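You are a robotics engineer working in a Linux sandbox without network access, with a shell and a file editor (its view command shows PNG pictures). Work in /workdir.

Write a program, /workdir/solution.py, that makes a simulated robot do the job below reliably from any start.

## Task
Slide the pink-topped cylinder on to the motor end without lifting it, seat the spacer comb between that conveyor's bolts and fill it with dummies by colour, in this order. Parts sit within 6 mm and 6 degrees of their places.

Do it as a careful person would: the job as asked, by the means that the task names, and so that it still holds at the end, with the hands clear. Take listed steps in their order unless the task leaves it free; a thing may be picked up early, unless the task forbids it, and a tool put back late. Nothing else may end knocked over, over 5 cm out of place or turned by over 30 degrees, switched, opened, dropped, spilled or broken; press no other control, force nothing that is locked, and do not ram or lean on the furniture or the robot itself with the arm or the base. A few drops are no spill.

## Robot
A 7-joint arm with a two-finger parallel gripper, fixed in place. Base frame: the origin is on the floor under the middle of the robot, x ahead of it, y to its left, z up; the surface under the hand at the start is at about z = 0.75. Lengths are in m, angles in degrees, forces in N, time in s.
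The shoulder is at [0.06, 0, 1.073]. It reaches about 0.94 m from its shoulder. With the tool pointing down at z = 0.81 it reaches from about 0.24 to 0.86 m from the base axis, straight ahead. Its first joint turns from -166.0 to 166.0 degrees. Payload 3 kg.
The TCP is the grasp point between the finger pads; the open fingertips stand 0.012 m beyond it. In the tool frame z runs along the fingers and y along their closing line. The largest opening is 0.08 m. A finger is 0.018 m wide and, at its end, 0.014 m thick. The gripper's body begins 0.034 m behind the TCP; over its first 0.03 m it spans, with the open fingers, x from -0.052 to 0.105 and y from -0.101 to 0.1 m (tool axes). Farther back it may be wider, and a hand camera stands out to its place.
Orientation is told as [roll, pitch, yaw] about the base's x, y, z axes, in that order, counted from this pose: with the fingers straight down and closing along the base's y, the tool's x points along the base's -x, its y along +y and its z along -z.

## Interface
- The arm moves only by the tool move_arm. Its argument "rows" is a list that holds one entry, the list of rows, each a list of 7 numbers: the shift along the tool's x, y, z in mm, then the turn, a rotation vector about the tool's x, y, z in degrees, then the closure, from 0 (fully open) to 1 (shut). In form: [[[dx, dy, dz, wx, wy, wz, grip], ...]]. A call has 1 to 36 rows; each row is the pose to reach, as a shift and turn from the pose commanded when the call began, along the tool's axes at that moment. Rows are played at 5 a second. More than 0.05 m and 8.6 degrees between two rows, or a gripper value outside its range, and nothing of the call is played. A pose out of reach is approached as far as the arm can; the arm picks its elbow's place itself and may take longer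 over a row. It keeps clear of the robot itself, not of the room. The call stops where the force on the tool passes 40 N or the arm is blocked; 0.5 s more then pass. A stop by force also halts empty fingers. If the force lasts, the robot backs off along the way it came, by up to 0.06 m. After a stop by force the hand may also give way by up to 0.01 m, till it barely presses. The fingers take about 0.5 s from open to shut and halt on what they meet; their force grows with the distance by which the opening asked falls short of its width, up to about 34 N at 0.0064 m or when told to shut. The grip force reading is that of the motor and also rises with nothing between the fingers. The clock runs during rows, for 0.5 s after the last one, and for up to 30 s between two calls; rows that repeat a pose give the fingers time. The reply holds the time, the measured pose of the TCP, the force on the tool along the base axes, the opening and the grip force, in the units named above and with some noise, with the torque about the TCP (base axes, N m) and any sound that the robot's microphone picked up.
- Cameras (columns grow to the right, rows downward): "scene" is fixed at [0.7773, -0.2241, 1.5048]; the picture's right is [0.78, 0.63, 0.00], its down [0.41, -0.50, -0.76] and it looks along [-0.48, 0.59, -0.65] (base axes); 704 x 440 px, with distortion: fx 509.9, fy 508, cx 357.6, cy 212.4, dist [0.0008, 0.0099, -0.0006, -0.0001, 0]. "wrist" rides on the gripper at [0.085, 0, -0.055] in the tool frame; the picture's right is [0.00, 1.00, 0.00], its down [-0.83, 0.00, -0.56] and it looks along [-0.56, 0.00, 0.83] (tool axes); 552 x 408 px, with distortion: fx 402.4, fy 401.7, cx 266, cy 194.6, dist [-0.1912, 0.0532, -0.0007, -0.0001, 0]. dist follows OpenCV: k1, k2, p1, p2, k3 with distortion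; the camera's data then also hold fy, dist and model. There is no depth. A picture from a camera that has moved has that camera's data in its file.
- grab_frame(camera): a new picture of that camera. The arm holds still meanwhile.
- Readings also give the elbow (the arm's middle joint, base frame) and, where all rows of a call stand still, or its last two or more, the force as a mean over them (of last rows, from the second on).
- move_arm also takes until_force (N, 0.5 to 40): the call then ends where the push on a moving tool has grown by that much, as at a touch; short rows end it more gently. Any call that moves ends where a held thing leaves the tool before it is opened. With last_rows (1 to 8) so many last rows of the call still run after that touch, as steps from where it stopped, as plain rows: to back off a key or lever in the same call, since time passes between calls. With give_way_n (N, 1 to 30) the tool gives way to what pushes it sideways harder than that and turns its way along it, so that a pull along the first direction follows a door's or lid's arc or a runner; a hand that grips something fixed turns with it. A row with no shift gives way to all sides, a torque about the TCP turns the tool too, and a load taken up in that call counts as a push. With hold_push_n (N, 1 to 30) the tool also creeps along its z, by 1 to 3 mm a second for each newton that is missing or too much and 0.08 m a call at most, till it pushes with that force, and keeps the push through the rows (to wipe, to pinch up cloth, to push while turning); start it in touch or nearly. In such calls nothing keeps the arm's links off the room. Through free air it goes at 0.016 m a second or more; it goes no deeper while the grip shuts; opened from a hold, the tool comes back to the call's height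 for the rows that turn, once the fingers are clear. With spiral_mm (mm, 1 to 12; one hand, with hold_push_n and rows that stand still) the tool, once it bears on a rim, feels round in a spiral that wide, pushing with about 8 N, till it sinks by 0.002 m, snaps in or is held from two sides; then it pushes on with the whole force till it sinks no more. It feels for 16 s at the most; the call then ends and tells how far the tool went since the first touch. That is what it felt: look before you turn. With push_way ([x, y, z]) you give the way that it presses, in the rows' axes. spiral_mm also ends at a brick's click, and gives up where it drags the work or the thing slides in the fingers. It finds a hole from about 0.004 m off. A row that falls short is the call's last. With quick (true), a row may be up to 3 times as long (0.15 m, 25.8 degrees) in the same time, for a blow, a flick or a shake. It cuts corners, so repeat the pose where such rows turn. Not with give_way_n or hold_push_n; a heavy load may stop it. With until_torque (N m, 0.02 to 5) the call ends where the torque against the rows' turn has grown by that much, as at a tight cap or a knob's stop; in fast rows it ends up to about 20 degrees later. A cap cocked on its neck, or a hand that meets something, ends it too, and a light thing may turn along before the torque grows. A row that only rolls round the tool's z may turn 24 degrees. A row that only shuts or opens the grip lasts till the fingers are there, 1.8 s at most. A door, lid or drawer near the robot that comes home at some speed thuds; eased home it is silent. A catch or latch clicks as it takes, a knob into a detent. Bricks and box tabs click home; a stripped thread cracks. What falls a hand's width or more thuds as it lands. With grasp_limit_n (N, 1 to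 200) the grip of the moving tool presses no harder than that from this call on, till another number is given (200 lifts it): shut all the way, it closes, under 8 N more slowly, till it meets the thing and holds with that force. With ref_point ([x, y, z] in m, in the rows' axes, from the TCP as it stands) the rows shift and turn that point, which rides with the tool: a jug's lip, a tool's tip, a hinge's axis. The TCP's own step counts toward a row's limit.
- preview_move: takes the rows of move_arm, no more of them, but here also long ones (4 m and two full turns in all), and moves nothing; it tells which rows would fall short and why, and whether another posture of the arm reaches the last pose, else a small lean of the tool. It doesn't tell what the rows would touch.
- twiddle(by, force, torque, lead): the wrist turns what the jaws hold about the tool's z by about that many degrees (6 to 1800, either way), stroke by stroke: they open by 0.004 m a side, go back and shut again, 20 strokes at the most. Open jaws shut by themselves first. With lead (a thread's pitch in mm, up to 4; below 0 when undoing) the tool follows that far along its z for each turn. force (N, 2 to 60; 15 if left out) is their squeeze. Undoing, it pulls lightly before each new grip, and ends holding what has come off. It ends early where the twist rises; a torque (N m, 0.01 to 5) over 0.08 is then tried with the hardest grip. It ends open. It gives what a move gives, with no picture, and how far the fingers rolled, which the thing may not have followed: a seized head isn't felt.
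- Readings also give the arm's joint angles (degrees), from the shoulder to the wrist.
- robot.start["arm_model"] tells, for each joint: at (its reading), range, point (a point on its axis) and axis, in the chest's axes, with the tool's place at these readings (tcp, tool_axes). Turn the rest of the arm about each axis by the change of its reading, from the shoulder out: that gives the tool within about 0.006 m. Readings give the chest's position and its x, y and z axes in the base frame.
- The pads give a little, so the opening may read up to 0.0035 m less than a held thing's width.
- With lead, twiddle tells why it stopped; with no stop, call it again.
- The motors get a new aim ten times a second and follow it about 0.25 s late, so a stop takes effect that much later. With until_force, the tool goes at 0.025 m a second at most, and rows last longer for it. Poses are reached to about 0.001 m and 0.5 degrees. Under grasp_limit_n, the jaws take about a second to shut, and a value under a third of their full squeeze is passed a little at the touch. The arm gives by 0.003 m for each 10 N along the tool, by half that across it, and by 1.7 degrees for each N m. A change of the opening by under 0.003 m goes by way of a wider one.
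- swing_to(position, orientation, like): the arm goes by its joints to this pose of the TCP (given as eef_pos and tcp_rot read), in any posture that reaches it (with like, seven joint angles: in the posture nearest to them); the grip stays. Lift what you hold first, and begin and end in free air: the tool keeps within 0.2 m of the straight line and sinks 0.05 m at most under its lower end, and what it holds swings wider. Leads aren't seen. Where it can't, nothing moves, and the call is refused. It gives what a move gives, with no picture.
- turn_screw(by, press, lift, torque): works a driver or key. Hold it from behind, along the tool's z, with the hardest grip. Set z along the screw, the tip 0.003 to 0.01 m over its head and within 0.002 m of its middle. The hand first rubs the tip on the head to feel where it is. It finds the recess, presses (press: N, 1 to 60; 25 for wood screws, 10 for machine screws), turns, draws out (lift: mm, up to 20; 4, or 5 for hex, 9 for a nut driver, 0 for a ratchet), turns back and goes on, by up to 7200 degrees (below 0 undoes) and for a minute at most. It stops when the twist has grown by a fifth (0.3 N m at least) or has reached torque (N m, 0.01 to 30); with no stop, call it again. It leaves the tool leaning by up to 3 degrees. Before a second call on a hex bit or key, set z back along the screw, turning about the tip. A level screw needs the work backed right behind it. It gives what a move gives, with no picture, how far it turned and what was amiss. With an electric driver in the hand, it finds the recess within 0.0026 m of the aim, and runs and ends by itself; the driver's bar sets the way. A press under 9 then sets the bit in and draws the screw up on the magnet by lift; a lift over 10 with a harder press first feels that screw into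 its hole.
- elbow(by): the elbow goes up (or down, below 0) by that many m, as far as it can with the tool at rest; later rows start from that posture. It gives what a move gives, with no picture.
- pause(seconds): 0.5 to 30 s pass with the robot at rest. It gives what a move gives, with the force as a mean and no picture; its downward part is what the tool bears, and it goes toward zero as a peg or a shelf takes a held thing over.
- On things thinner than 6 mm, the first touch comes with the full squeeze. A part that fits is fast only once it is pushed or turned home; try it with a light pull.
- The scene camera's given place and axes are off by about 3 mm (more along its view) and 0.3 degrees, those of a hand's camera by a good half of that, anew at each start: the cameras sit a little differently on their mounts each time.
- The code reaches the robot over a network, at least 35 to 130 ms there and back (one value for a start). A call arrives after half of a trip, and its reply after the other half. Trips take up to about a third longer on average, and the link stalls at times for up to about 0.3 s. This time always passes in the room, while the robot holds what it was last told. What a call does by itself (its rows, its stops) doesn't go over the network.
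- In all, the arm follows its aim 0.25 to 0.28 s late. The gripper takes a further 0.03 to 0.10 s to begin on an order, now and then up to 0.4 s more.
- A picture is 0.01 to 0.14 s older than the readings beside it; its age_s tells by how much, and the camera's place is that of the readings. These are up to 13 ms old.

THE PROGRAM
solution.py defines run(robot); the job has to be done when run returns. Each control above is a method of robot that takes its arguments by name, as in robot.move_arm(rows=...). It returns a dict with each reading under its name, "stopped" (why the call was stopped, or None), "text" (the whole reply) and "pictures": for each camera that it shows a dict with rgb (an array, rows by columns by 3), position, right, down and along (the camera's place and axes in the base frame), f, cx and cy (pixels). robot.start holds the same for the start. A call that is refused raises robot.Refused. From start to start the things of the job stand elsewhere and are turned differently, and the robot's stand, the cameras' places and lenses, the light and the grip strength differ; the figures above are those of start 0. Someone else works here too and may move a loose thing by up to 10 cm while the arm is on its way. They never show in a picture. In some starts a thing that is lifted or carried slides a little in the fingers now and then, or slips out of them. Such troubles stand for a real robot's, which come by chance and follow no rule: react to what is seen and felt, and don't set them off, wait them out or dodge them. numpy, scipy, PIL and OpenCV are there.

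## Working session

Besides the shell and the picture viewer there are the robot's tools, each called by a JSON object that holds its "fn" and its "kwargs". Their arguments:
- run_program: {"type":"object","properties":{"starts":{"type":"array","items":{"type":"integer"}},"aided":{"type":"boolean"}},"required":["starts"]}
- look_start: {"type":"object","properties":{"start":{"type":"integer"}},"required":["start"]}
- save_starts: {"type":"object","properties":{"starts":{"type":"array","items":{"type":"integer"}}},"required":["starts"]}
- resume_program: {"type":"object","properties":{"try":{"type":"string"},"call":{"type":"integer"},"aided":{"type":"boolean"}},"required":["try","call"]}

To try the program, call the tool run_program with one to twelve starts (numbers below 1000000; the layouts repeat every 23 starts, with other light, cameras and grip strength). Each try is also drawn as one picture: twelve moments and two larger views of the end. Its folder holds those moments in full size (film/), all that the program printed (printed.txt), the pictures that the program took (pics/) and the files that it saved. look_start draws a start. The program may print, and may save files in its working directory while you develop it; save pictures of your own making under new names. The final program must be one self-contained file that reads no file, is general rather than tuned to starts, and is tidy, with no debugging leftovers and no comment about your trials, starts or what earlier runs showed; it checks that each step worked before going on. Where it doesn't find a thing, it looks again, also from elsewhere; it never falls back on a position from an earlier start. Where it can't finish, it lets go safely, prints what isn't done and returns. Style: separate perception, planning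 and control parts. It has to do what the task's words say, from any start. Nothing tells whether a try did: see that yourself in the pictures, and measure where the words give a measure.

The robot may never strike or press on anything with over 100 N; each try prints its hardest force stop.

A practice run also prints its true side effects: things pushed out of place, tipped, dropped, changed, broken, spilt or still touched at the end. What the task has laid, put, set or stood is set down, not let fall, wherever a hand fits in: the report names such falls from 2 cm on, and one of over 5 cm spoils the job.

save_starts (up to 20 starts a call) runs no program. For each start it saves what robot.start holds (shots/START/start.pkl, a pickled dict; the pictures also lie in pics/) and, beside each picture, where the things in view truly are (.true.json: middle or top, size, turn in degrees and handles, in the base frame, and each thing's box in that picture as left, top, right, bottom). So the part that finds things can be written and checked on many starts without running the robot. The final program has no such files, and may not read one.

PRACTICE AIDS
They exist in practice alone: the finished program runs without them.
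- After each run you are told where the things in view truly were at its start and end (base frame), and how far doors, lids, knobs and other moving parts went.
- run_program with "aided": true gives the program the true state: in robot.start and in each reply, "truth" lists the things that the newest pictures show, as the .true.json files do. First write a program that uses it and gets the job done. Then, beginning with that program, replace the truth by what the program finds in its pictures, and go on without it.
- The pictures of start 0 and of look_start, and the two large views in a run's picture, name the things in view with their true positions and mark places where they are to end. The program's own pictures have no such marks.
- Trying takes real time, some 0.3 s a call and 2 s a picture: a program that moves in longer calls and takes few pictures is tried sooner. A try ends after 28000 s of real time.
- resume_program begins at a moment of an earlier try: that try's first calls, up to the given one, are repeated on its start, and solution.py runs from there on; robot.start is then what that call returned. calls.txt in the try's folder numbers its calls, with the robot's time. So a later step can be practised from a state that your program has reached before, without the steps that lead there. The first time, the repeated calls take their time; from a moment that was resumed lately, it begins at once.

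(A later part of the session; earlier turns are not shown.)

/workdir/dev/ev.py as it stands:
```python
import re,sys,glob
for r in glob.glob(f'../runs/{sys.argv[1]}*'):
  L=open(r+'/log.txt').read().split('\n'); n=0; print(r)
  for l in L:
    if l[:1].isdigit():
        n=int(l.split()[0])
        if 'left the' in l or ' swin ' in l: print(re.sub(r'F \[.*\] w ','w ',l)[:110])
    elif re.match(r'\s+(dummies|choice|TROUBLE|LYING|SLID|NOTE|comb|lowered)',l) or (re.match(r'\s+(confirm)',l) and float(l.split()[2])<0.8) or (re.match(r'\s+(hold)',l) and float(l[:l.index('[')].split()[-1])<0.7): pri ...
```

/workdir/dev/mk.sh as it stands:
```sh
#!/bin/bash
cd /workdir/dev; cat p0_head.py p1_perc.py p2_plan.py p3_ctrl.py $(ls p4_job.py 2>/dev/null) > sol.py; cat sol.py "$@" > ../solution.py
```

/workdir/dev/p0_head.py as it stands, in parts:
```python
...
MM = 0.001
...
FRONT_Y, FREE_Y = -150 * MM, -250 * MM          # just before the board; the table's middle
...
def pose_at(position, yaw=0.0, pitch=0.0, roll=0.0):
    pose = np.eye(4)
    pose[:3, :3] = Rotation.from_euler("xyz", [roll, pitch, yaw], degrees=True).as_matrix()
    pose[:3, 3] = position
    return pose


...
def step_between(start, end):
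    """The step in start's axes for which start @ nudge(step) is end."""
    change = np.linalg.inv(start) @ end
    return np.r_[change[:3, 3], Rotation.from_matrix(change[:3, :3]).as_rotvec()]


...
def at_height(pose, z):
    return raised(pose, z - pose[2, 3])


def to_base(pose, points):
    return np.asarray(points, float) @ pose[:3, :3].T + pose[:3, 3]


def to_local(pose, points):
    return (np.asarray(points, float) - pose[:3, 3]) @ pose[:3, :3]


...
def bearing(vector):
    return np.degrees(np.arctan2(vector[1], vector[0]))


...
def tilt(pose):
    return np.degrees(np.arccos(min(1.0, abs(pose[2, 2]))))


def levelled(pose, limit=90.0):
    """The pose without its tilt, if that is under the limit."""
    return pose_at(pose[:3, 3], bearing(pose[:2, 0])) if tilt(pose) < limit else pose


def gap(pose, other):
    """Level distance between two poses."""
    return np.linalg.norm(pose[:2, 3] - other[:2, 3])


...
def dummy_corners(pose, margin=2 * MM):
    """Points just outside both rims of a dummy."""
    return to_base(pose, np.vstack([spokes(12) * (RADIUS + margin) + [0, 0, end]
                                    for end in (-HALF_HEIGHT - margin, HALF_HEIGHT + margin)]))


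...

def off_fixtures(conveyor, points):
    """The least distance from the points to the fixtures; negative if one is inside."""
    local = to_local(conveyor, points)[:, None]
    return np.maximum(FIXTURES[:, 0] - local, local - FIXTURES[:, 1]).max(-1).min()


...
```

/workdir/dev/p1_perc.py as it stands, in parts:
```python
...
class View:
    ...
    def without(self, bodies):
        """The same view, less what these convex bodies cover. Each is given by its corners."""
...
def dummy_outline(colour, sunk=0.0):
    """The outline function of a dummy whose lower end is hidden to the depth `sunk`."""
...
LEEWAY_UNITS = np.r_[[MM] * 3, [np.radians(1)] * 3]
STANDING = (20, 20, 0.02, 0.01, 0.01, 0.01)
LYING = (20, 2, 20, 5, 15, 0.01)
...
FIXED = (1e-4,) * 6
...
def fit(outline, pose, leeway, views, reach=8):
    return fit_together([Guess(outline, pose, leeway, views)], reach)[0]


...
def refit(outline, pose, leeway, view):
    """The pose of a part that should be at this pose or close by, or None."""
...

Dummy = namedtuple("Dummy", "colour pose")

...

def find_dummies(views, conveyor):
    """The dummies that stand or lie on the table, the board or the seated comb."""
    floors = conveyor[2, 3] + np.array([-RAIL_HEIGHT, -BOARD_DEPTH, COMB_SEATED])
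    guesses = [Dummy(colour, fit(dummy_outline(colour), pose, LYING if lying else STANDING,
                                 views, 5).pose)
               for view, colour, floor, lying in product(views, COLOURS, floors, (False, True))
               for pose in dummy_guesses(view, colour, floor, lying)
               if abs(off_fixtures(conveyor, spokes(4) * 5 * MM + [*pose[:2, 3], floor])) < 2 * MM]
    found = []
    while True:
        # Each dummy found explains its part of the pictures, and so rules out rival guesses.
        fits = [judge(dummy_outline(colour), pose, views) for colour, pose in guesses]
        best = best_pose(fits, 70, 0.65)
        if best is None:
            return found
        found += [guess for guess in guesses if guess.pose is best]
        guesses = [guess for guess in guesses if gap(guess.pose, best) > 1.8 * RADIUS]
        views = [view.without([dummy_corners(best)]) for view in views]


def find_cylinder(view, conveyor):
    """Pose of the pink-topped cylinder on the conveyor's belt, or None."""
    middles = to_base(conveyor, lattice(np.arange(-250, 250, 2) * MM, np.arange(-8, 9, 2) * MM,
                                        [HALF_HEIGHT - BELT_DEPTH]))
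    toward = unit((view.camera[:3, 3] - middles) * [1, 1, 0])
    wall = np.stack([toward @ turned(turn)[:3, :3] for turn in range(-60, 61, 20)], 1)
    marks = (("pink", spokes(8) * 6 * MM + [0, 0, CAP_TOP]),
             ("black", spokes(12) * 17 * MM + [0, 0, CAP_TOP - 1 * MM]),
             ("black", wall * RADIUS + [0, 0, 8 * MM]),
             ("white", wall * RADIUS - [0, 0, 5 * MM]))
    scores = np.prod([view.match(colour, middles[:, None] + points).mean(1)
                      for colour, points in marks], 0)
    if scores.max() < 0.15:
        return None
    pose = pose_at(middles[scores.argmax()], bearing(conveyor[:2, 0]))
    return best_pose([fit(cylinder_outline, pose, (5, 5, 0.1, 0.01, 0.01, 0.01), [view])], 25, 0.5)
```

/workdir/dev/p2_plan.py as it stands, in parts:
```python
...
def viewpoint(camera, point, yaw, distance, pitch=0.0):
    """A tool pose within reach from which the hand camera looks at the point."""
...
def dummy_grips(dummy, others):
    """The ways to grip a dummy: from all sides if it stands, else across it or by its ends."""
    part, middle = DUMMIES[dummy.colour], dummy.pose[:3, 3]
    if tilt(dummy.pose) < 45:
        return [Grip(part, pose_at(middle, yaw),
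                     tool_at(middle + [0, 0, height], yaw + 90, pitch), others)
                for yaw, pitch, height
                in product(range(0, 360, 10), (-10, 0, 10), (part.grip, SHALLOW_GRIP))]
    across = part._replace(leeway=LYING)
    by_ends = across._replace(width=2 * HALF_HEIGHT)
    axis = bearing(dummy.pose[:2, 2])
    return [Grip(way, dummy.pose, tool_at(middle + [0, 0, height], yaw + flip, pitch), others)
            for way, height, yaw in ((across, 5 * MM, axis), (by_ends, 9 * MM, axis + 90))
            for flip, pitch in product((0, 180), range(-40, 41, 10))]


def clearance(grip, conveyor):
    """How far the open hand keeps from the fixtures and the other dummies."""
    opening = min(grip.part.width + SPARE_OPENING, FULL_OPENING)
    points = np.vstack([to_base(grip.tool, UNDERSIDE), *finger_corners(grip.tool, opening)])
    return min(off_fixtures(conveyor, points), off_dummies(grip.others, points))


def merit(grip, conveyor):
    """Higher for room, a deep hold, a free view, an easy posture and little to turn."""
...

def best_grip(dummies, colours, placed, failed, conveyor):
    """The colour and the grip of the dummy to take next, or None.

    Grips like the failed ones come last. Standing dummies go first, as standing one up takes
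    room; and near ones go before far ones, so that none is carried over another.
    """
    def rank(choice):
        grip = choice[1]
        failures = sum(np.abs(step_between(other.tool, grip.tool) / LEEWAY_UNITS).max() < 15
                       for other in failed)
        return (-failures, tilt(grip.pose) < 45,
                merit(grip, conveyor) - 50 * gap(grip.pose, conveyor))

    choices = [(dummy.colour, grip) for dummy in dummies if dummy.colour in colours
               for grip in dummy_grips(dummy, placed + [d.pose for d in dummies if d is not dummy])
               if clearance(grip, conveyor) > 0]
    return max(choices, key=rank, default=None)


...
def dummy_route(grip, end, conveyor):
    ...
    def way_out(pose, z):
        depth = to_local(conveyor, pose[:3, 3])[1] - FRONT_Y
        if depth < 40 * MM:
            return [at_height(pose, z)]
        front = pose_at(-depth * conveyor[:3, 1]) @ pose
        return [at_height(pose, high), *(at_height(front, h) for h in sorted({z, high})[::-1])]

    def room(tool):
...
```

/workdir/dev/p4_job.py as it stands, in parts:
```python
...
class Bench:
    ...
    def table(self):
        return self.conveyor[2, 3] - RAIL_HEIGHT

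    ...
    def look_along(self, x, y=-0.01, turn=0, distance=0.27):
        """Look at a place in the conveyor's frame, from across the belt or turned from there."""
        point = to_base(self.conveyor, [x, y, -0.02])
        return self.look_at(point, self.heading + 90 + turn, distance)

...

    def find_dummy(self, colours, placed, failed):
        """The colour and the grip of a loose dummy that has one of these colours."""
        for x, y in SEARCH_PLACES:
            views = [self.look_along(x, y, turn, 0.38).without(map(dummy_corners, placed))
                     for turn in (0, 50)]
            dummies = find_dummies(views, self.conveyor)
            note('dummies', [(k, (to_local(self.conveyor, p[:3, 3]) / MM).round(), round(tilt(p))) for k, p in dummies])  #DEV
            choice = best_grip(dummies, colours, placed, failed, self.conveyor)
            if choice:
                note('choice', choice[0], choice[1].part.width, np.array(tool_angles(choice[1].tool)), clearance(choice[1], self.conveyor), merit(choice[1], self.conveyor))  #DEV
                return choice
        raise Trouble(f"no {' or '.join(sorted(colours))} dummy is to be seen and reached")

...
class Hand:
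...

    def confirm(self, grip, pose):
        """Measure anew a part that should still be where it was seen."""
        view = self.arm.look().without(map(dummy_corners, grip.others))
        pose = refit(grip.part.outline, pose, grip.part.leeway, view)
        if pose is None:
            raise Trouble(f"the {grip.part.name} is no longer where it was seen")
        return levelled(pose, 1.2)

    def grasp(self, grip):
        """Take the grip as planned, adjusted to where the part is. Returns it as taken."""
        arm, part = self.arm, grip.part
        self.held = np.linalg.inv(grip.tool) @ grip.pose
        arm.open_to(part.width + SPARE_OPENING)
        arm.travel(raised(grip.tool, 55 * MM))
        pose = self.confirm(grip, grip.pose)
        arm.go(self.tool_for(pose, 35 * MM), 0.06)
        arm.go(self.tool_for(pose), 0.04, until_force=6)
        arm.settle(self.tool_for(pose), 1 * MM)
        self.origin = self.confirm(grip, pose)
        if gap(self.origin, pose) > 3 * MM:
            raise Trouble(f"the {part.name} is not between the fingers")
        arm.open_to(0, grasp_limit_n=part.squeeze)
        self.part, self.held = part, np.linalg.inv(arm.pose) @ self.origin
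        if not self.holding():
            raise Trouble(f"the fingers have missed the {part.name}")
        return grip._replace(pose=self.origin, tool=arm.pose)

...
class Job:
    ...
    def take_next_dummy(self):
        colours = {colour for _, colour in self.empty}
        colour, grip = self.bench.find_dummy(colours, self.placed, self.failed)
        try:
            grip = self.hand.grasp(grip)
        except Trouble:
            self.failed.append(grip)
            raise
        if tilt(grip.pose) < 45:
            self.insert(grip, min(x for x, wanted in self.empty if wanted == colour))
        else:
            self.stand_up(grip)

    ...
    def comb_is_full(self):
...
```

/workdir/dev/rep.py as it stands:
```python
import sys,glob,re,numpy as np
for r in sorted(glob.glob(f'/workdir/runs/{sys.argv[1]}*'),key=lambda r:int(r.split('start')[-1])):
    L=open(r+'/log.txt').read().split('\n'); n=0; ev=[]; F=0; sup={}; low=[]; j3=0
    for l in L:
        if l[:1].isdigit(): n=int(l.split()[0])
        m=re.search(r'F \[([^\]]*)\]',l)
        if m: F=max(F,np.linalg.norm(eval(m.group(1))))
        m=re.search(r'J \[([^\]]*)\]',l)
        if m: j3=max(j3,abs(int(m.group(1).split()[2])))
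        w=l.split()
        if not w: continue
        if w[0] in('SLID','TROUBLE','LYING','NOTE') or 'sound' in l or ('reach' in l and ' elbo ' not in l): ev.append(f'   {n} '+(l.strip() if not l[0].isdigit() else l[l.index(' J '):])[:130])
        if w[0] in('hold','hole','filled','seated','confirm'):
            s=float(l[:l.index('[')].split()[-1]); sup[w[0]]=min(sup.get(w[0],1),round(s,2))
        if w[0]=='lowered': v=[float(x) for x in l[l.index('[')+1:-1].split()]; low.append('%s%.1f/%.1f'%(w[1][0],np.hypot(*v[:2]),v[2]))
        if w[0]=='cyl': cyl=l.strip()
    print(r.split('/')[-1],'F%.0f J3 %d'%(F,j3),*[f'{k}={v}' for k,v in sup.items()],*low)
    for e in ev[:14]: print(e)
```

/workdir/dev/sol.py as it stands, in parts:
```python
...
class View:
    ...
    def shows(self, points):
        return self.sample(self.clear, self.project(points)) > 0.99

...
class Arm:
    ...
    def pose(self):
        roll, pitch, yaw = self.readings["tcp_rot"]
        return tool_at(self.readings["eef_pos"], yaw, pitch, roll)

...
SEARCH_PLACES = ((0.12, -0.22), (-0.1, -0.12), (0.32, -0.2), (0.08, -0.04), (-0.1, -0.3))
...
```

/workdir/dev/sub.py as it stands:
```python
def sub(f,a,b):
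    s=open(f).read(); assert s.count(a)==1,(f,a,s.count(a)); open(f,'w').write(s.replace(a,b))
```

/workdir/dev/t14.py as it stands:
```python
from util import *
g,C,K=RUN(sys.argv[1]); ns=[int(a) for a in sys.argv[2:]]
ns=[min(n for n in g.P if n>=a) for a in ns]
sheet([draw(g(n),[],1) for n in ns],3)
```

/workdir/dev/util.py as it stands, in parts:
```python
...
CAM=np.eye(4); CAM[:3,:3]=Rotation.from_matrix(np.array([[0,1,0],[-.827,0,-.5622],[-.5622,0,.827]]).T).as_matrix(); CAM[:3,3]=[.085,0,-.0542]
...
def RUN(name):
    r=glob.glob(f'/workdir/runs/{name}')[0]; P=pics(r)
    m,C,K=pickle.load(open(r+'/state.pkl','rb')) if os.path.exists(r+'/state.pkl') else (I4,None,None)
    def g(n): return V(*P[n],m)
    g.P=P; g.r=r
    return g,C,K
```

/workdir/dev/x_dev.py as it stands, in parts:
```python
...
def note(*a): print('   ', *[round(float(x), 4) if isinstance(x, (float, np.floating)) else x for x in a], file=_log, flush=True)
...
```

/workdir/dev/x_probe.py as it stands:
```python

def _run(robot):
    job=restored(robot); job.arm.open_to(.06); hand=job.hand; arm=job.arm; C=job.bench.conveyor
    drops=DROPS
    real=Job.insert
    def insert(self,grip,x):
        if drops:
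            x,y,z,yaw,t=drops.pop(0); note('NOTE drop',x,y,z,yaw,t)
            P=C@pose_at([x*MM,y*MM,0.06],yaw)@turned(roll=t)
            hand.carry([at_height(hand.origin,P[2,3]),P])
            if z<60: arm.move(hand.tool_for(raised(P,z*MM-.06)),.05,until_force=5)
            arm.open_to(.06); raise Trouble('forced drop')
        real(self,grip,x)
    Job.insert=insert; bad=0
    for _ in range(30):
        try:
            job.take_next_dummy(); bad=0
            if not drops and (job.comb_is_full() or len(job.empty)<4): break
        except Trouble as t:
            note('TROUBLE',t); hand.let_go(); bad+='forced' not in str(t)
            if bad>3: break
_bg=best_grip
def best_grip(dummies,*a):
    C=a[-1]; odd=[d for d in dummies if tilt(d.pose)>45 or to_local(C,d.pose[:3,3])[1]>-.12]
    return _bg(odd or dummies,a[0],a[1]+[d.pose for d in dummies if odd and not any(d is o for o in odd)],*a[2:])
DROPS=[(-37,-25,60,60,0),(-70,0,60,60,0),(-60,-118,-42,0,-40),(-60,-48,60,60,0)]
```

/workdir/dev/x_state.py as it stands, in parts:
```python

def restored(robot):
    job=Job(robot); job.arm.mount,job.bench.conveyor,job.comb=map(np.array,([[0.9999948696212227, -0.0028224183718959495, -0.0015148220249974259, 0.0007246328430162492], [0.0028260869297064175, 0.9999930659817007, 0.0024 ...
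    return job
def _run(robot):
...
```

```bash
cd /workdir/dev && sed -n '/^104 /,/^112 /p' ../runs/036_start20/log.txt | sed -e 's/J \[[^]]*\]//' | cut -c1-150; python t14.py 036_start20 50 55 64 98 107 111
```

```text
104 move 3  t 389.7 [ 558.2  140.8 1084.1] [-0.1, 0.1, 95.1] F [-0.1, 0.2, 0.2] T [-0.03, 0.01, 0.0] w 0.0689 0.0   
105 move 17  t 393.7 [522.4 500.1 975.1] [0.1, -30.1, 43.3] F [-0.3, 0.3, 0.5] T [-0.01, 0.0, 0.0] w 0.0689 0.0   
106 move 7  t 395.7 [522.8 498.8 838.4] [0.1, -30.1, 42.9] F [0.0, 0.1, -1.2] T [-0.02, -0.01, 0.02] w 0.0689 0.1   
107 grab_frame
    confirm 130 0.9923 0.9923 [ 0.43 -1.2   0.16  0.24  0.03  0.  ]
108 move 4  t 397.2 [522.4 500.2 821.1] [0.0, -29.6, 43.0] F [0.1, 1.2, -0.4] T [0.01, -0.03, -0.02] w 0.0689 0.0   
109 move 8 {'until_force': 6} t 399.7 [522.  500.  787.5] [0.0, -29.6, 43.0] F [0.1, 0.0, -0.1] T [0.01, 0.03, -0.01] w 0.0689 0.0   
110 move 2  t 400.7 [522.  500.  787.6] [0.0, -29.6, 43.0] F [1.7, 0.7, 0.3] T [0.02, 0.02, -0.01] w 0.0689 0.0   
111 grab_frame
    confirm 47 0.9149 0.9149 [-3.63 -0.46  0.02 -1.53  7.38 -0.06]
    TROUBLE the red dummy is not between the fingers
112 move 13  t 404.0 [522.9 498.6 975.2] [0.0, -29.7, 43.1] F [-0.1, -0.3, -0.2] T [-0.01, 0.03, 0.03] w 0.0689 0.1   
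```

View /tmp/a.png

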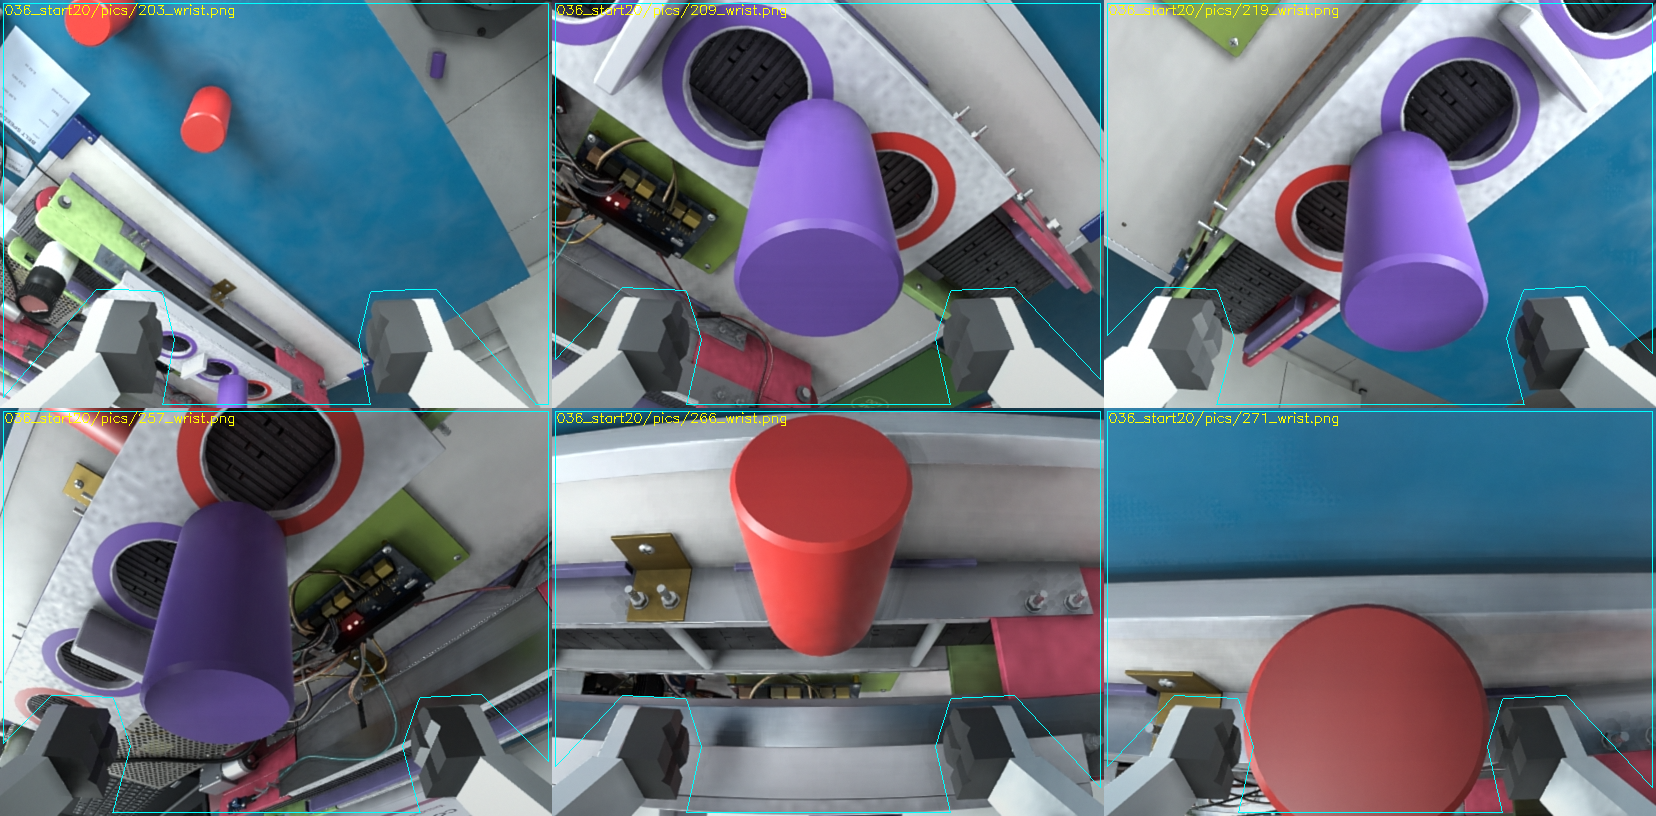

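```bash
cd /workdir/dev && cat > t16.py <<'E'
from util import *
def coverage(name,places):
    g,C,K=RUN(name); v0=g(max(g.P)); views=[]
    for x,y in places:
        for turn in (0,50):
            T=viewpoint(CAM,to_base(C,[x,y,-.02]),bearing(C[:2,0])+90+turn,.38)
            v=copy(v0); v.reported=T@CAM; views.append(v)
    print(name)
    for y in (20,-20,-60,-90,-130,-170,-220,-270,-320,-370):
        fl=6.4 if y>-40 else -85 if y>-100 else -95; row=''
        for x in range(-290,520,25):
            if y>-40 and abs(x)>150 or y>-100 and x>400: row+=' '; continue
            P=dummy_corners(C@pose_at(np.array([x,y,fl+35])*MM))
            ok=[k//2 for k,v in enumerate(views) if v.shows(P).mean()>=.85]
            row+=str(ok[0]) if ok else '.'
        print('%5d'%y,row)
P=((0.12, -0.22), (-0.12, -0.12), (0.34, -0.2), (0.08, -0.02), (-0.15, -0.3),(-0.08,-0.02),(0.3,-0.32))
coverage('032_start20',SEARCH_PLACES); coverage('032_start7',SEARCH_PLACES)
E
python t16.py
```

```text
032_start20
   20       111111133333               
  -20       111111100000               
  -60 1100000000000000000000002220     
  -90 1100000000000000000000000200     
 -130 111100000000000000000000000002222
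 -170 111110000000000000000000000022222
 -220 111111000000000000000000000222222
 -270 111111100000000000000000002222222
 -320 000000000000000000000000002222222
 -370 000000000000000000022200022......
032_start7
   20       111111133333               
  -20       111111100000               
  -60 1100000000000000000000002220     
  -90 1100000000000000000000000200     
 -130 111100000000000000000000000002222
 -170 111110000000000000000000000022222
 -220 111111000000000000000000000222222
 -270 111111000000000000000000002222222
 -320 000000000000000000000000002222222
 -370 000000000000000000002200022......
```

```bash
cd /workdir/dev && python - <<'E'
from sub import sub
sub('p2_plan.py','''def best_grip(dummies, colours, placed, failed, conveyor):
    """The colour and the grip of the dummy to take next, or None.
''','''def best_grip(wanted, poses, failed, conveyor):
    """The colour and the grip of the wanted dummy to take next, or None. `poses` has them all.
''')
sub('p2_plan.py','''    choices = [(dummy.colour, grip) for dummy in dummies if dummy.colour in colours
               for grip in dummy_grips(dummy, placed + [d.pose for d in dummies if d is not dummy])
''','''    choices = [(dummy.colour, grip) for dummy in wanted
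               for grip in dummy_grips(dummy, [pose for pose in poses if pose is not dummy.pose])
''')
sub('p4_job.py','''            choice = best_grip(dummies, colours, placed, failed, self.conveyor)
''','''            wanted = [d for d in dummies if d.colour in colours and in_full_view(d, views)]
            choice = best_grip(wanted, placed + [d.pose for d in dummies], failed, self.conveyor)
''')
sub('p1_perc.py','''def find_cylinder(view, conveyor):''','''def in_full_view(dummy, views):
    """A dummy that shows only in part may seem to lie although it stands."""
    return any(view.shows(dummy_corners(dummy.pose)).mean() >= 0.85 for view in views)


def find_cylinder(view, conveyor):''')
sub('p4_job.py','''    def confirm(self, grip, pose):''','''    def confirm(self, grip, pose, leeway):''')
sub('p4_job.py','''refit(grip.part.outline, pose, grip.part.leeway, view)''','''refit(grip.part.outline, pose, leeway, view)''')
sub('p4_job.py','''self.confirm(grip, grip.pose)''','''self.confirm(grip, grip.pose, part.leeway)''')
sub('p4_job.py','''self.confirm(grip, pose)''','''self.confirm(grip, pose, part.leeway[:3] + FIXED[3:])''')
s=open('x_probe.py').read()
a=s.index('def best_grip'); 
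s=s[:a]+'''def best_grip(dummies,*a):
    C=a[-1]; odd=[d for d in dummies if tilt(d.pose)>45 or to_local(C,d.pose[:3,3])[1]>-.12]
    return _bg(odd or dummies,*a)
DROPS=[]
'''
s=s.replace("if not drops and (job.comb_is_full() or len(job.empty)<4): break","if not drops and (job.comb_is_full() or len(job.empty)<2): break")
open('x_probe.py','w').write(s)
E
./mk.sh x_dev.py x_state.py x_probe.py
```

```text
(no output)
```

{"fn": "resume_program", "kwargs": {"try": "036_start20", "call": 230}}

```text
start 20: the program ran to its end; ended at 692 s after 169 calls; force stops 0; side effects: dummy1 on the floor; picture: runs/037_start20/film.png
truly, at the start (base frame, m): pink-topped cylinder middle [0.467, 0.664, 0.864], turned -45.0 degrees; spacer comb middle [0.406, 0.415, 0.771], turned -67.0 degrees; red dummy middle [0.605, 0.214, 0.785], turned -18.0 degrees; purple dummy middle [0.562, 0.287, 0.785], turned -75.0 degrees; purple dummy middle [0.699, 0.237, 0.785], turned 61.0 degrees; red dummy middle [0.698, 0.121, 0.785], turned 131.0 degrees
truly, at the end (base frame, m): pink-topped cylinder middle [0.764, 0.365, 0.864], turned -45.0 degrees; spacer comb middle [0.618, 0.513, 0.858], turned -45.0 degrees; red dummy middle [0.475, 0.295, 0.785], turned -2.0 degrees; purple dummy middle [0.595, 0.589, 0.887], turned 25.0 degrees; red dummy middle [0.698, 0.121, 0.785], turned 131.0 degrees; pink-spot cap middle [0.764, 0.365, 0.896], turned -45.0 degrees; sensor lead middle [0.786, 0.323, 0.759]; speed table note middle [0.806, 0.211, 0.751], its own corners [[0.734, 0.209, 0.75], [0.804, 0.139, 0.75], [0.878, 0.213, 0.75], [0.808, 0.283, 0.75]], 100% lying open; front idler wheel middle [0.446, 0.672, 0.801], turned to 0.0 degrees (shut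 0.0, open 360.0); control lead middle [0.86, 0.383, 0.788]; pin note middle [0.864, 0.284, 0.75], its own corners [[0.818, 0.296, 0.75], [0.893, 0.246, 0.75], [0.91, 0.272, 0.75], [0.836, 0.322, 0.75]], 100% lying open
truly, parts that move: front idler wheel turns from 0 (shut) to 360 (open) degrees: 0 at the start, 0 to 0 on the way, 0 at the end; rear idler wheel turns from 0 (shut) to 360 (open) degrees: 0 at the start, 0 to 0 on the way, 0 at the end; front drive wheel turns from 0 (shut) to 360 (open) degrees: 0 at the start, 0 to 0 on the way, 0 at the end; front belt selector turns from -45 (shut) to 45 (open) degrees: 0 at the start, 0 to 0 on the way, 0 at the end; power switch turns from -11 (shut) to 11 (open) degrees: 11 at the start, 11 to 11 on the way, 11 at the end; rear drive wheel turns from 0 (shut) to 360 (open) degrees: 0 at the start, 0 to 0 on the way, 0 at the end
```

```bash
cd /workdir/dev && tail -2 ../runs/036_start20/calls.txt | cut -c1-100; python ev.py 037 | sed -e 's/purple/p/g' -e 's/[()]//g'
```

```text
229 400.8 s grab_frame
230 404.0 s move_arm
../runs/037_start20
7 dummies [red, [-60, -74, -66.], 89, red, [ 332, -217, -60.], 0, p, [-80, 21, 26.], 89]
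7 choice red 0.0391 [ 43.14 -30. -0. ] 0.008 -0.192
17 LYING [ -59.95 -74.95 -64.31 50. -250. -75.45]
45 SLID 1.0 60 1.0 [ 0.58 -0.93 -0.91 0.2 0.68 0. ]
57 dummies [red, [ 51, -251, -60.], 0, red, [ 332, -217, -60.], 0]
57 choice red 0.0391 [110. 0. 0.] 0.038 1.4007
75 TROUBLE the hole is not where it was seen
86 dummies [red, [ 51, -251, -60.], 0, red, [ 332, -217, -60.], 0]
86 choice red 0.0391 [110. 0. 0.] 0.038 1.4007
104 TROUBLE the hole is not where it was seen
115 dummies [red, [ 53, -251, -60.], 0, red, [ 332, -217, -60.], 0]
115 choice red 0.0391 [110. 0. 0.] 0.038 1.4007
133 TROUBLE the hole is not where it was seen
144 dummies [red, [ 53, -252, -60.], 0, red, [ 332, -217, -60.], 0]
144 choice red 0.0391 [110. 0. 0.] 0.038 1.4007
162 TROUBLE the hole is not where it was seen
```

```bash
cd /workdir/dev && sed -n '/^13 /,/^22 /p;/^70 /,/^76 /p' ../runs/037_start20/log.txt | sed -e 's/J \[[^]]*\]//' | cut -c1-150; python t14.py 037_start20 7 51 53 72 75 82
```

```text
13 move 8 {'until_force': 6} t 428.9 [522.8 500.8 786.1] [-0.1, -30.1, 43.1] F [1.2, 0.1, 0.3] T [0.02, 0.02, 0.01] w 0.0689 0.0   
14 move 2  t 429.9 [522.7 500.8 786.1] [-0.1, -30.1, 43.1] F [-0.6, -0.3, -0.3] T [-0.01, 0.03, 0.01] w 0.0689 0.0   
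15 move 2  t 430.9 [522.2 499.9 786.3] [-0.1, -30.1, 43.1] F [0.2, -0.3, -0.9] T [0.0, -0.01, 0.04] w 0.0689 0.0   
16 grab_frame
    confirm 45 0.9111 0.9111 [ 0.2   0.69  0.04 -0.    0.    0.  ]
17 move 3 {'grasp_limit_n': 200} t 432.4 [522.2 499.9 786.2] [-0.1, -30.0, 43.1] F [0.7, 1.0, 0.1] T [0.0, 0.03, 0.01] w 0.0384 32.5   
    LYING [ -59.95  -74.95  -64.31   50.   -250.    -75.45]
18 move 11  t 435.3 [522.5 499.5 909.6] [-0.1, -30.0, 43.1] F [-0.6, -0.3, 0.4] T [0.01, 0.0, -0.02] w 0.0384 32.9   
19 grab_frame
    hold 0.0384 27 0.9259 [-0.49 -0.1   0.07 -0.   -0.    0.  ]
20 move 7  t 437.4 [469.1 447.2 909.7] [0.0, -30.0, 43.1] F [-0.5, -0.5, 0.1] T [-0.04, 0.02, 0.0] w 0.0384 33.0   
21 grab_frame
    hold 0.0384 27 1.0 [ 0.19 -0.01 -0.06  0.    0.   -0.  ]
22 move 8  t 439.7 [469.5 447.4 819.2] [0.0, -30.1, 43.1] F [-0.6, 0.7, -0.3] T [-0.02, -0.01, 0.0] w 0.0384 33.4   
70 grab_frame
    hold 0.0389 63 1.0 [ 0.23  0.45  0.03 -0.    0.   -0.  ]
71 move 8  t 523.4 [436.7 479.3 920.3] [0.3, 0.3, 104.8] F [-0.5, 0.7, -0.3] T [-0.03, 0.03, 0.01] w 0.0389 33.3   
72 grab_frame
    hold 0.0389 62 1.0 [-0.22 -0.33 -0.06 -0.    0.    0.  ]
73 move 13  t 526.7 [543.2 584.4 920.1] [0.1, 0.0, 104.8] F [0.1, -0.2, 0.2] T [0.04, 0.0, -0.03] w 0.0389 32.7   
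74 grab_frame
    hold 0.0389 62 0.871 [ 0.    0.64 -0.08 -0.    0.    0.  ]
75 grab_frame
    hole 149 0.4295 [ 2.63  3.75  0.    0.    0.   -0.06]
    TROUBLE the hole is not where it was seen
76 move 5  t 528.6 [542.8 583.8 975.6] [0.1, 0.0, 104.8] F [-0.5, 0.2, -0.9] T [0.03, 0.0, 0.01] w 0.0389 33.0   
```

View /tmp/a.png

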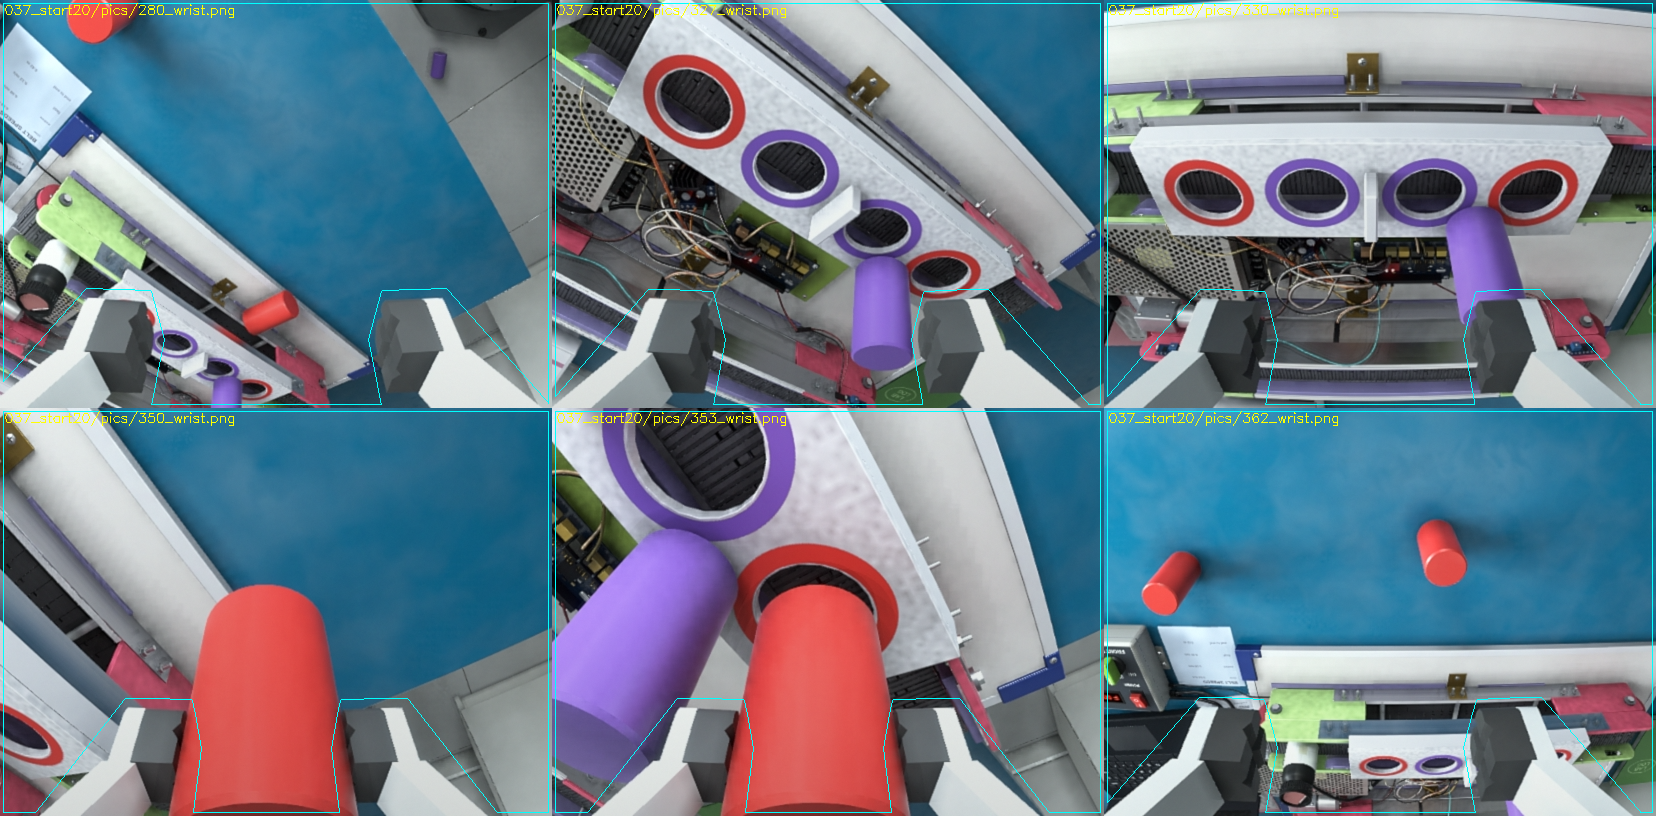

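```bash
cd /workdir/dev && python - <<'E'
from sub import sub
sub('p1_perc.py','''def in_full_view(dummy, views):
    """A dummy that shows only in part may seem to lie although it stands."""
    return any(view.shows(dummy_corners(dummy.pose)).mean() >= 0.85 for view in views)


''','')
sub('p1_perc.py','''Dummy = namedtuple("Dummy", "colour pose")''','''# whole: it is in full view. One that is not may seem to lie although it stands.
Dummy = namedtuple("Dummy", "colour pose whole")''')
sub('p1_perc.py','''    guesses = [Dummy(colour, fit(dummy_outline(colour), pose, LYING if lying else STANDING,
                                 views, 5).pose)
''','''    guesses = [measure_dummy(colour, pose, views)
''')
sub('p1_perc.py','''def find_dummies(views, conveyor):''','''def measure_dummy(colour, pose, views):
    pose = fit(dummy_outline(colour), pose, STANDING if stands(pose) else LYING, views, 5).pose
    return Dummy(colour, pose, any(view.shows(dummy_corners(pose)).mean() > 0.85 for view in views))


def find_dummies(views, conveyor):''')
sub('p1_perc.py','''for colour, pose in guesses]''','''for colour, pose, _ in guesses]''')
sub('p0_head.py','''def levelled(pose''','''def stands(pose):
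    return tilt(pose) < 45


def levelled(pose''')
sub('p0_head.py','''def off_fixtures(''','''def by_the_row(conveyor, pose):
    """Whether a pose is over the board or the conveyor rather than the open table."""
    return to_local(conveyor, pose[:3, 3])[1] > FRONT_Y + 40 * MM


def off_fixtures(''')
sub('p2_plan.py','''    if tilt(dummy.pose) < 45:''','''    if stands(dummy.pose):''')
sub('p4_job.py','''        if tilt(grip.pose) < 45:''','''        if stands(grip.pose):''')
s=open('p2_plan.py').read()
a=s.index('def best_grip'); b=s.index('# ====',a)
s=s[:a]+'''def best_grip(dummies, colours, placed, failed, conveyor):
    """The colour and the grip of the dummy to take next, or None.

    Grips like the failed ones come last. A dummy by the row is in the way and goes first;
    then the standing ones, as standing one up takes room; and near ones before far ones,
    so that none is carried over another.
    """
    def rank(choice):
        grip = choice[1]
        failures = sum(np.abs(step_between(other.tool, grip.tool) / LEEWAY_UNITS).max() < 15
                       for other in failed)
        return (-failures, by_the_row(conveyor, grip.pose), stands(grip.pose),
                merit(grip, conveyor) - 50 * gap(grip.pose, conveyor))

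    choices = [(dummy.colour, grip) for dummy in dummies if dummy.whole and dummy.colour in colours
               for grip in dummy_grips(dummy, placed + [d.pose for d in dummies if d is not dummy])
               if clearance(grip, conveyor) > 0]
    return max(choices, key=rank, default=None)


'''+s[b:]
open('p2_plan.py','w').write(s)
sub('p2_plan.py','''        depth = to_local(conveyor, pose[:3, 3])[1] - FRONT_Y
        if depth < 40 * MM:
            return [at_height(pose, z)]
        front = pose_at(-depth * conveyor[:3, 1]) @ pose
        return [at_height(pose, high), *(at_height(front, h) for h in sorted({z, high})[::-1])]
''','''        if not by_the_row(conveyor, pose):
            return [at_height(pose, z)]
        clear = high if pose[2, 3] > conveyor[2, 3] else low
        front = pose_at((FRONT_Y - to_local(conveyor, pose[:3, 3])[1]) * conveyor[:3, 1]) @ pose
        way = [at_height(pose, clear), at_height(front, clear), at_height(front, z)]
        return way[:2] if z == clear else way
''')
s=open('p4_job.py').read()
a=s.index('    def find_dummy'); b=s.index('            if choice:')
s=s[:a]+'''    def dummies_round(self, place, placed):
        views = [self.look_along(*place[:2], turn, 0.38).without(map(dummy_corners, placed))
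                 for turn in (0, 50)]
        return find_dummies(views, self.conveyor)

    def find_dummy(self, colours, placed, failed):
        """The colour and the grip of a loose dummy that has one of these colours."""
        for place in SEARCH_PLACES:
            dummies = self.dummies_round(place, placed)
            strays = [d.pose for d in dummies if by_the_row(self.conveyor, d.pose) and not d.whole]
            if strays:
                note('NOTE stray')  #DEV
                dummies = self.dummies_round(to_local(self.conveyor, strays[0][:3, 3]), placed)
            note('dummies', [(k, (to_local(self.conveyor, p[:3, 3]) / MM).round(), round(tilt(p)), int(w)) for k, p, w in dummies])  #DEV
            choice = best_grip(dummies, colours, placed, failed, self.conveyor)
'''+s[b:]
open('p4_job.py','w').write(s)
s=open('x_probe.py').read()
a=s.index('_bg=best_grip'); s=s[:a]+'DROPS=[]\n'
open('x_probe.py','w').write(s)
E
./mk.sh x_dev.py x_state.py x_probe.py
```

```text
(no output)
```

{"fn": "resume_program", "kwargs": {"try": "036_start20", "call": 230}}

```text
start 20: the program ran to its end; ended at 647 s after 150 calls; force stops 0; side effects: dummy1 on the floor; picture: runs/038_start20/film.png
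truly, at the start (base frame, m): pink-topped cylinder middle [0.467, 0.664, 0.864], turned -45.0 degrees; spacer comb middle [0.406, 0.415, 0.771], turned -67.0 degrees; red dummy middle [0.605, 0.214, 0.785], turned -18.0 degrees; purple dummy middle [0.562, 0.287, 0.785], turned -75.0 degrees; purple dummy middle [0.699, 0.237, 0.785], turned 61.0 degrees; red dummy middle [0.698, 0.121, 0.785], turned 131.0 degrees
truly, at the end (base frame, m): pink-topped cylinder middle [0.764, 0.365, 0.864], turned -45.0 degrees; spacer comb middle [0.616, 0.511, 0.852], turned -45.0 degrees; red dummy middle [0.541, 0.586, 0.864], turned -6.0 degrees; purple dummy middle [0.59, 0.539, 0.864], turned 24.0 degrees; red dummy middle [0.69, 0.437, 0.864], turned 127.0 degrees; pink-spot cap middle [0.764, 0.365, 0.896], turned -45.0 degrees; front idler wheel middle [0.446, 0.672, 0.801], turned to 0.0 degrees (shut 0.0, open 360.0); sensor lead middle [0.786, 0.323, 0.759]; control lead middle [0.86, 0.383, 0.788]; pin note middle [0.864, 0.284, 0.75], its own corners [[0.818, 0.296, 0.75], [0.893, 0.246, 0.75], [0.91, 0.272, 0.75], [0.836, 0.322, 0.75]], 100% lying open; speed table note middle [0.806, 0.211, 0.751], its own corners [[0.734, 0.209, 0.75], [0.804, 0.139, 0.75], [0.878, 0.213, 0.75], [0.808, 0.283, 0.75]], 100% lying open; rear drive wheel middle [0.952, 0.523, 0.801], turned to 0.0 degrees (shut 0.0, open 360.0); rear idler wheel middle [0.618, 0.857, 0.801], turned to 0.0 degrees (shut 0.0, open 360.0)
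truly, parts that move: front idler wheel turns from 0 (shut) to 360 (open) degrees: 0 at the start, 0 to 0 on the way, 0 at the end; rear idler wheel turns from 0 (shut) to 360 (open) degrees: 0 at the start, 0 to 0 on the way, 0 at the end; front drive wheel turns from 0 (shut) to 360 (open) degrees: 0 at the start, 0 to 0 on the way, 0 at the end; front belt selector turns from -45 (shut) to 45 (open) degrees: 0 at the start, 0 to 0 on the way, 0 at the end; power switch turns from -11 (shut) to 11 (open) degrees: 11 at the start, 11 to 11 on the way, 11 at the end; rear drive wheel turns from 0 (shut) to 360 (open) degrees: 0 at the start, 0 to 0 on the way, 0 at the end; rear belt selector turns from -45 (shut) to 45 (open) degrees: 0 at the start, 0 to 0 on the way, 0 at the end; speed dial turns from 0 (shut) to 180 (open) degrees: 90 at the start, 90 to 90 on the way, 90 at the end
```

```bash
cd /workdir/dev && python ev.py 038 | sed -e 's/purple/p/g' -e 's/[()]//g'
```

```text
../runs/038_start20
7 NOTE stray
11 dummies [red, [-60, -75, -65.], 89, 1, p, [-71, 10, 41.], 0, 1]
11 choice p 0.0391 [110. 0. 0.] 0.0364 1.4007
36 lowered p dummy [ 0.86 1.4 0.1 -0. 0. 0.12]
46 dummies [red, [ 332, -217, -60.], 0, 1, red, [-60, -74, -66.], 89, 1]
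46 choice red 0.0391 [ 43.4 -30. 0. ] 0.008 -0.2526
55 LYING [ -59.8 -75. -64.16 50. -250. -75.45]
81 SLID 0.9322 61 1.0 [ 0.04 -1.31 -1.11 0.32 0.94 -0. ]
93 dummies [red, [ 51, -250, -60.], 0, 1, red, [ 332, -217, -60.], 0, 1]
93 choice red 0.0391 [110. 0. 0.] 0.038 1.4007
113 lowered red dummy [-0.18 0.22 0.1 -0.2 0.1 -0.09]
123 dummies [red, [ 332, -217, -60.], 0, 1]
123 choice red 0.0391 [110. 0. 0.] 0.015 1.4007
144 lowered red dummy [ 0.3 0.03 0.28 -0. 0. 0.31]
```

```bash
cd /workdir/dev && ./mk.sh x_dev.py; mkdir -p v3; cp p?_*.py v3/; awk 'length>100 && !/#DEV/ {print FILENAME": "FNR}' p?_*.py; sed -i "s/if w\[0\] in('hold','hole','filled','seated','confirm'):/if w[0] in('hold','hole','filled','seated'):/" rep.py
```

```text
(no output)
```

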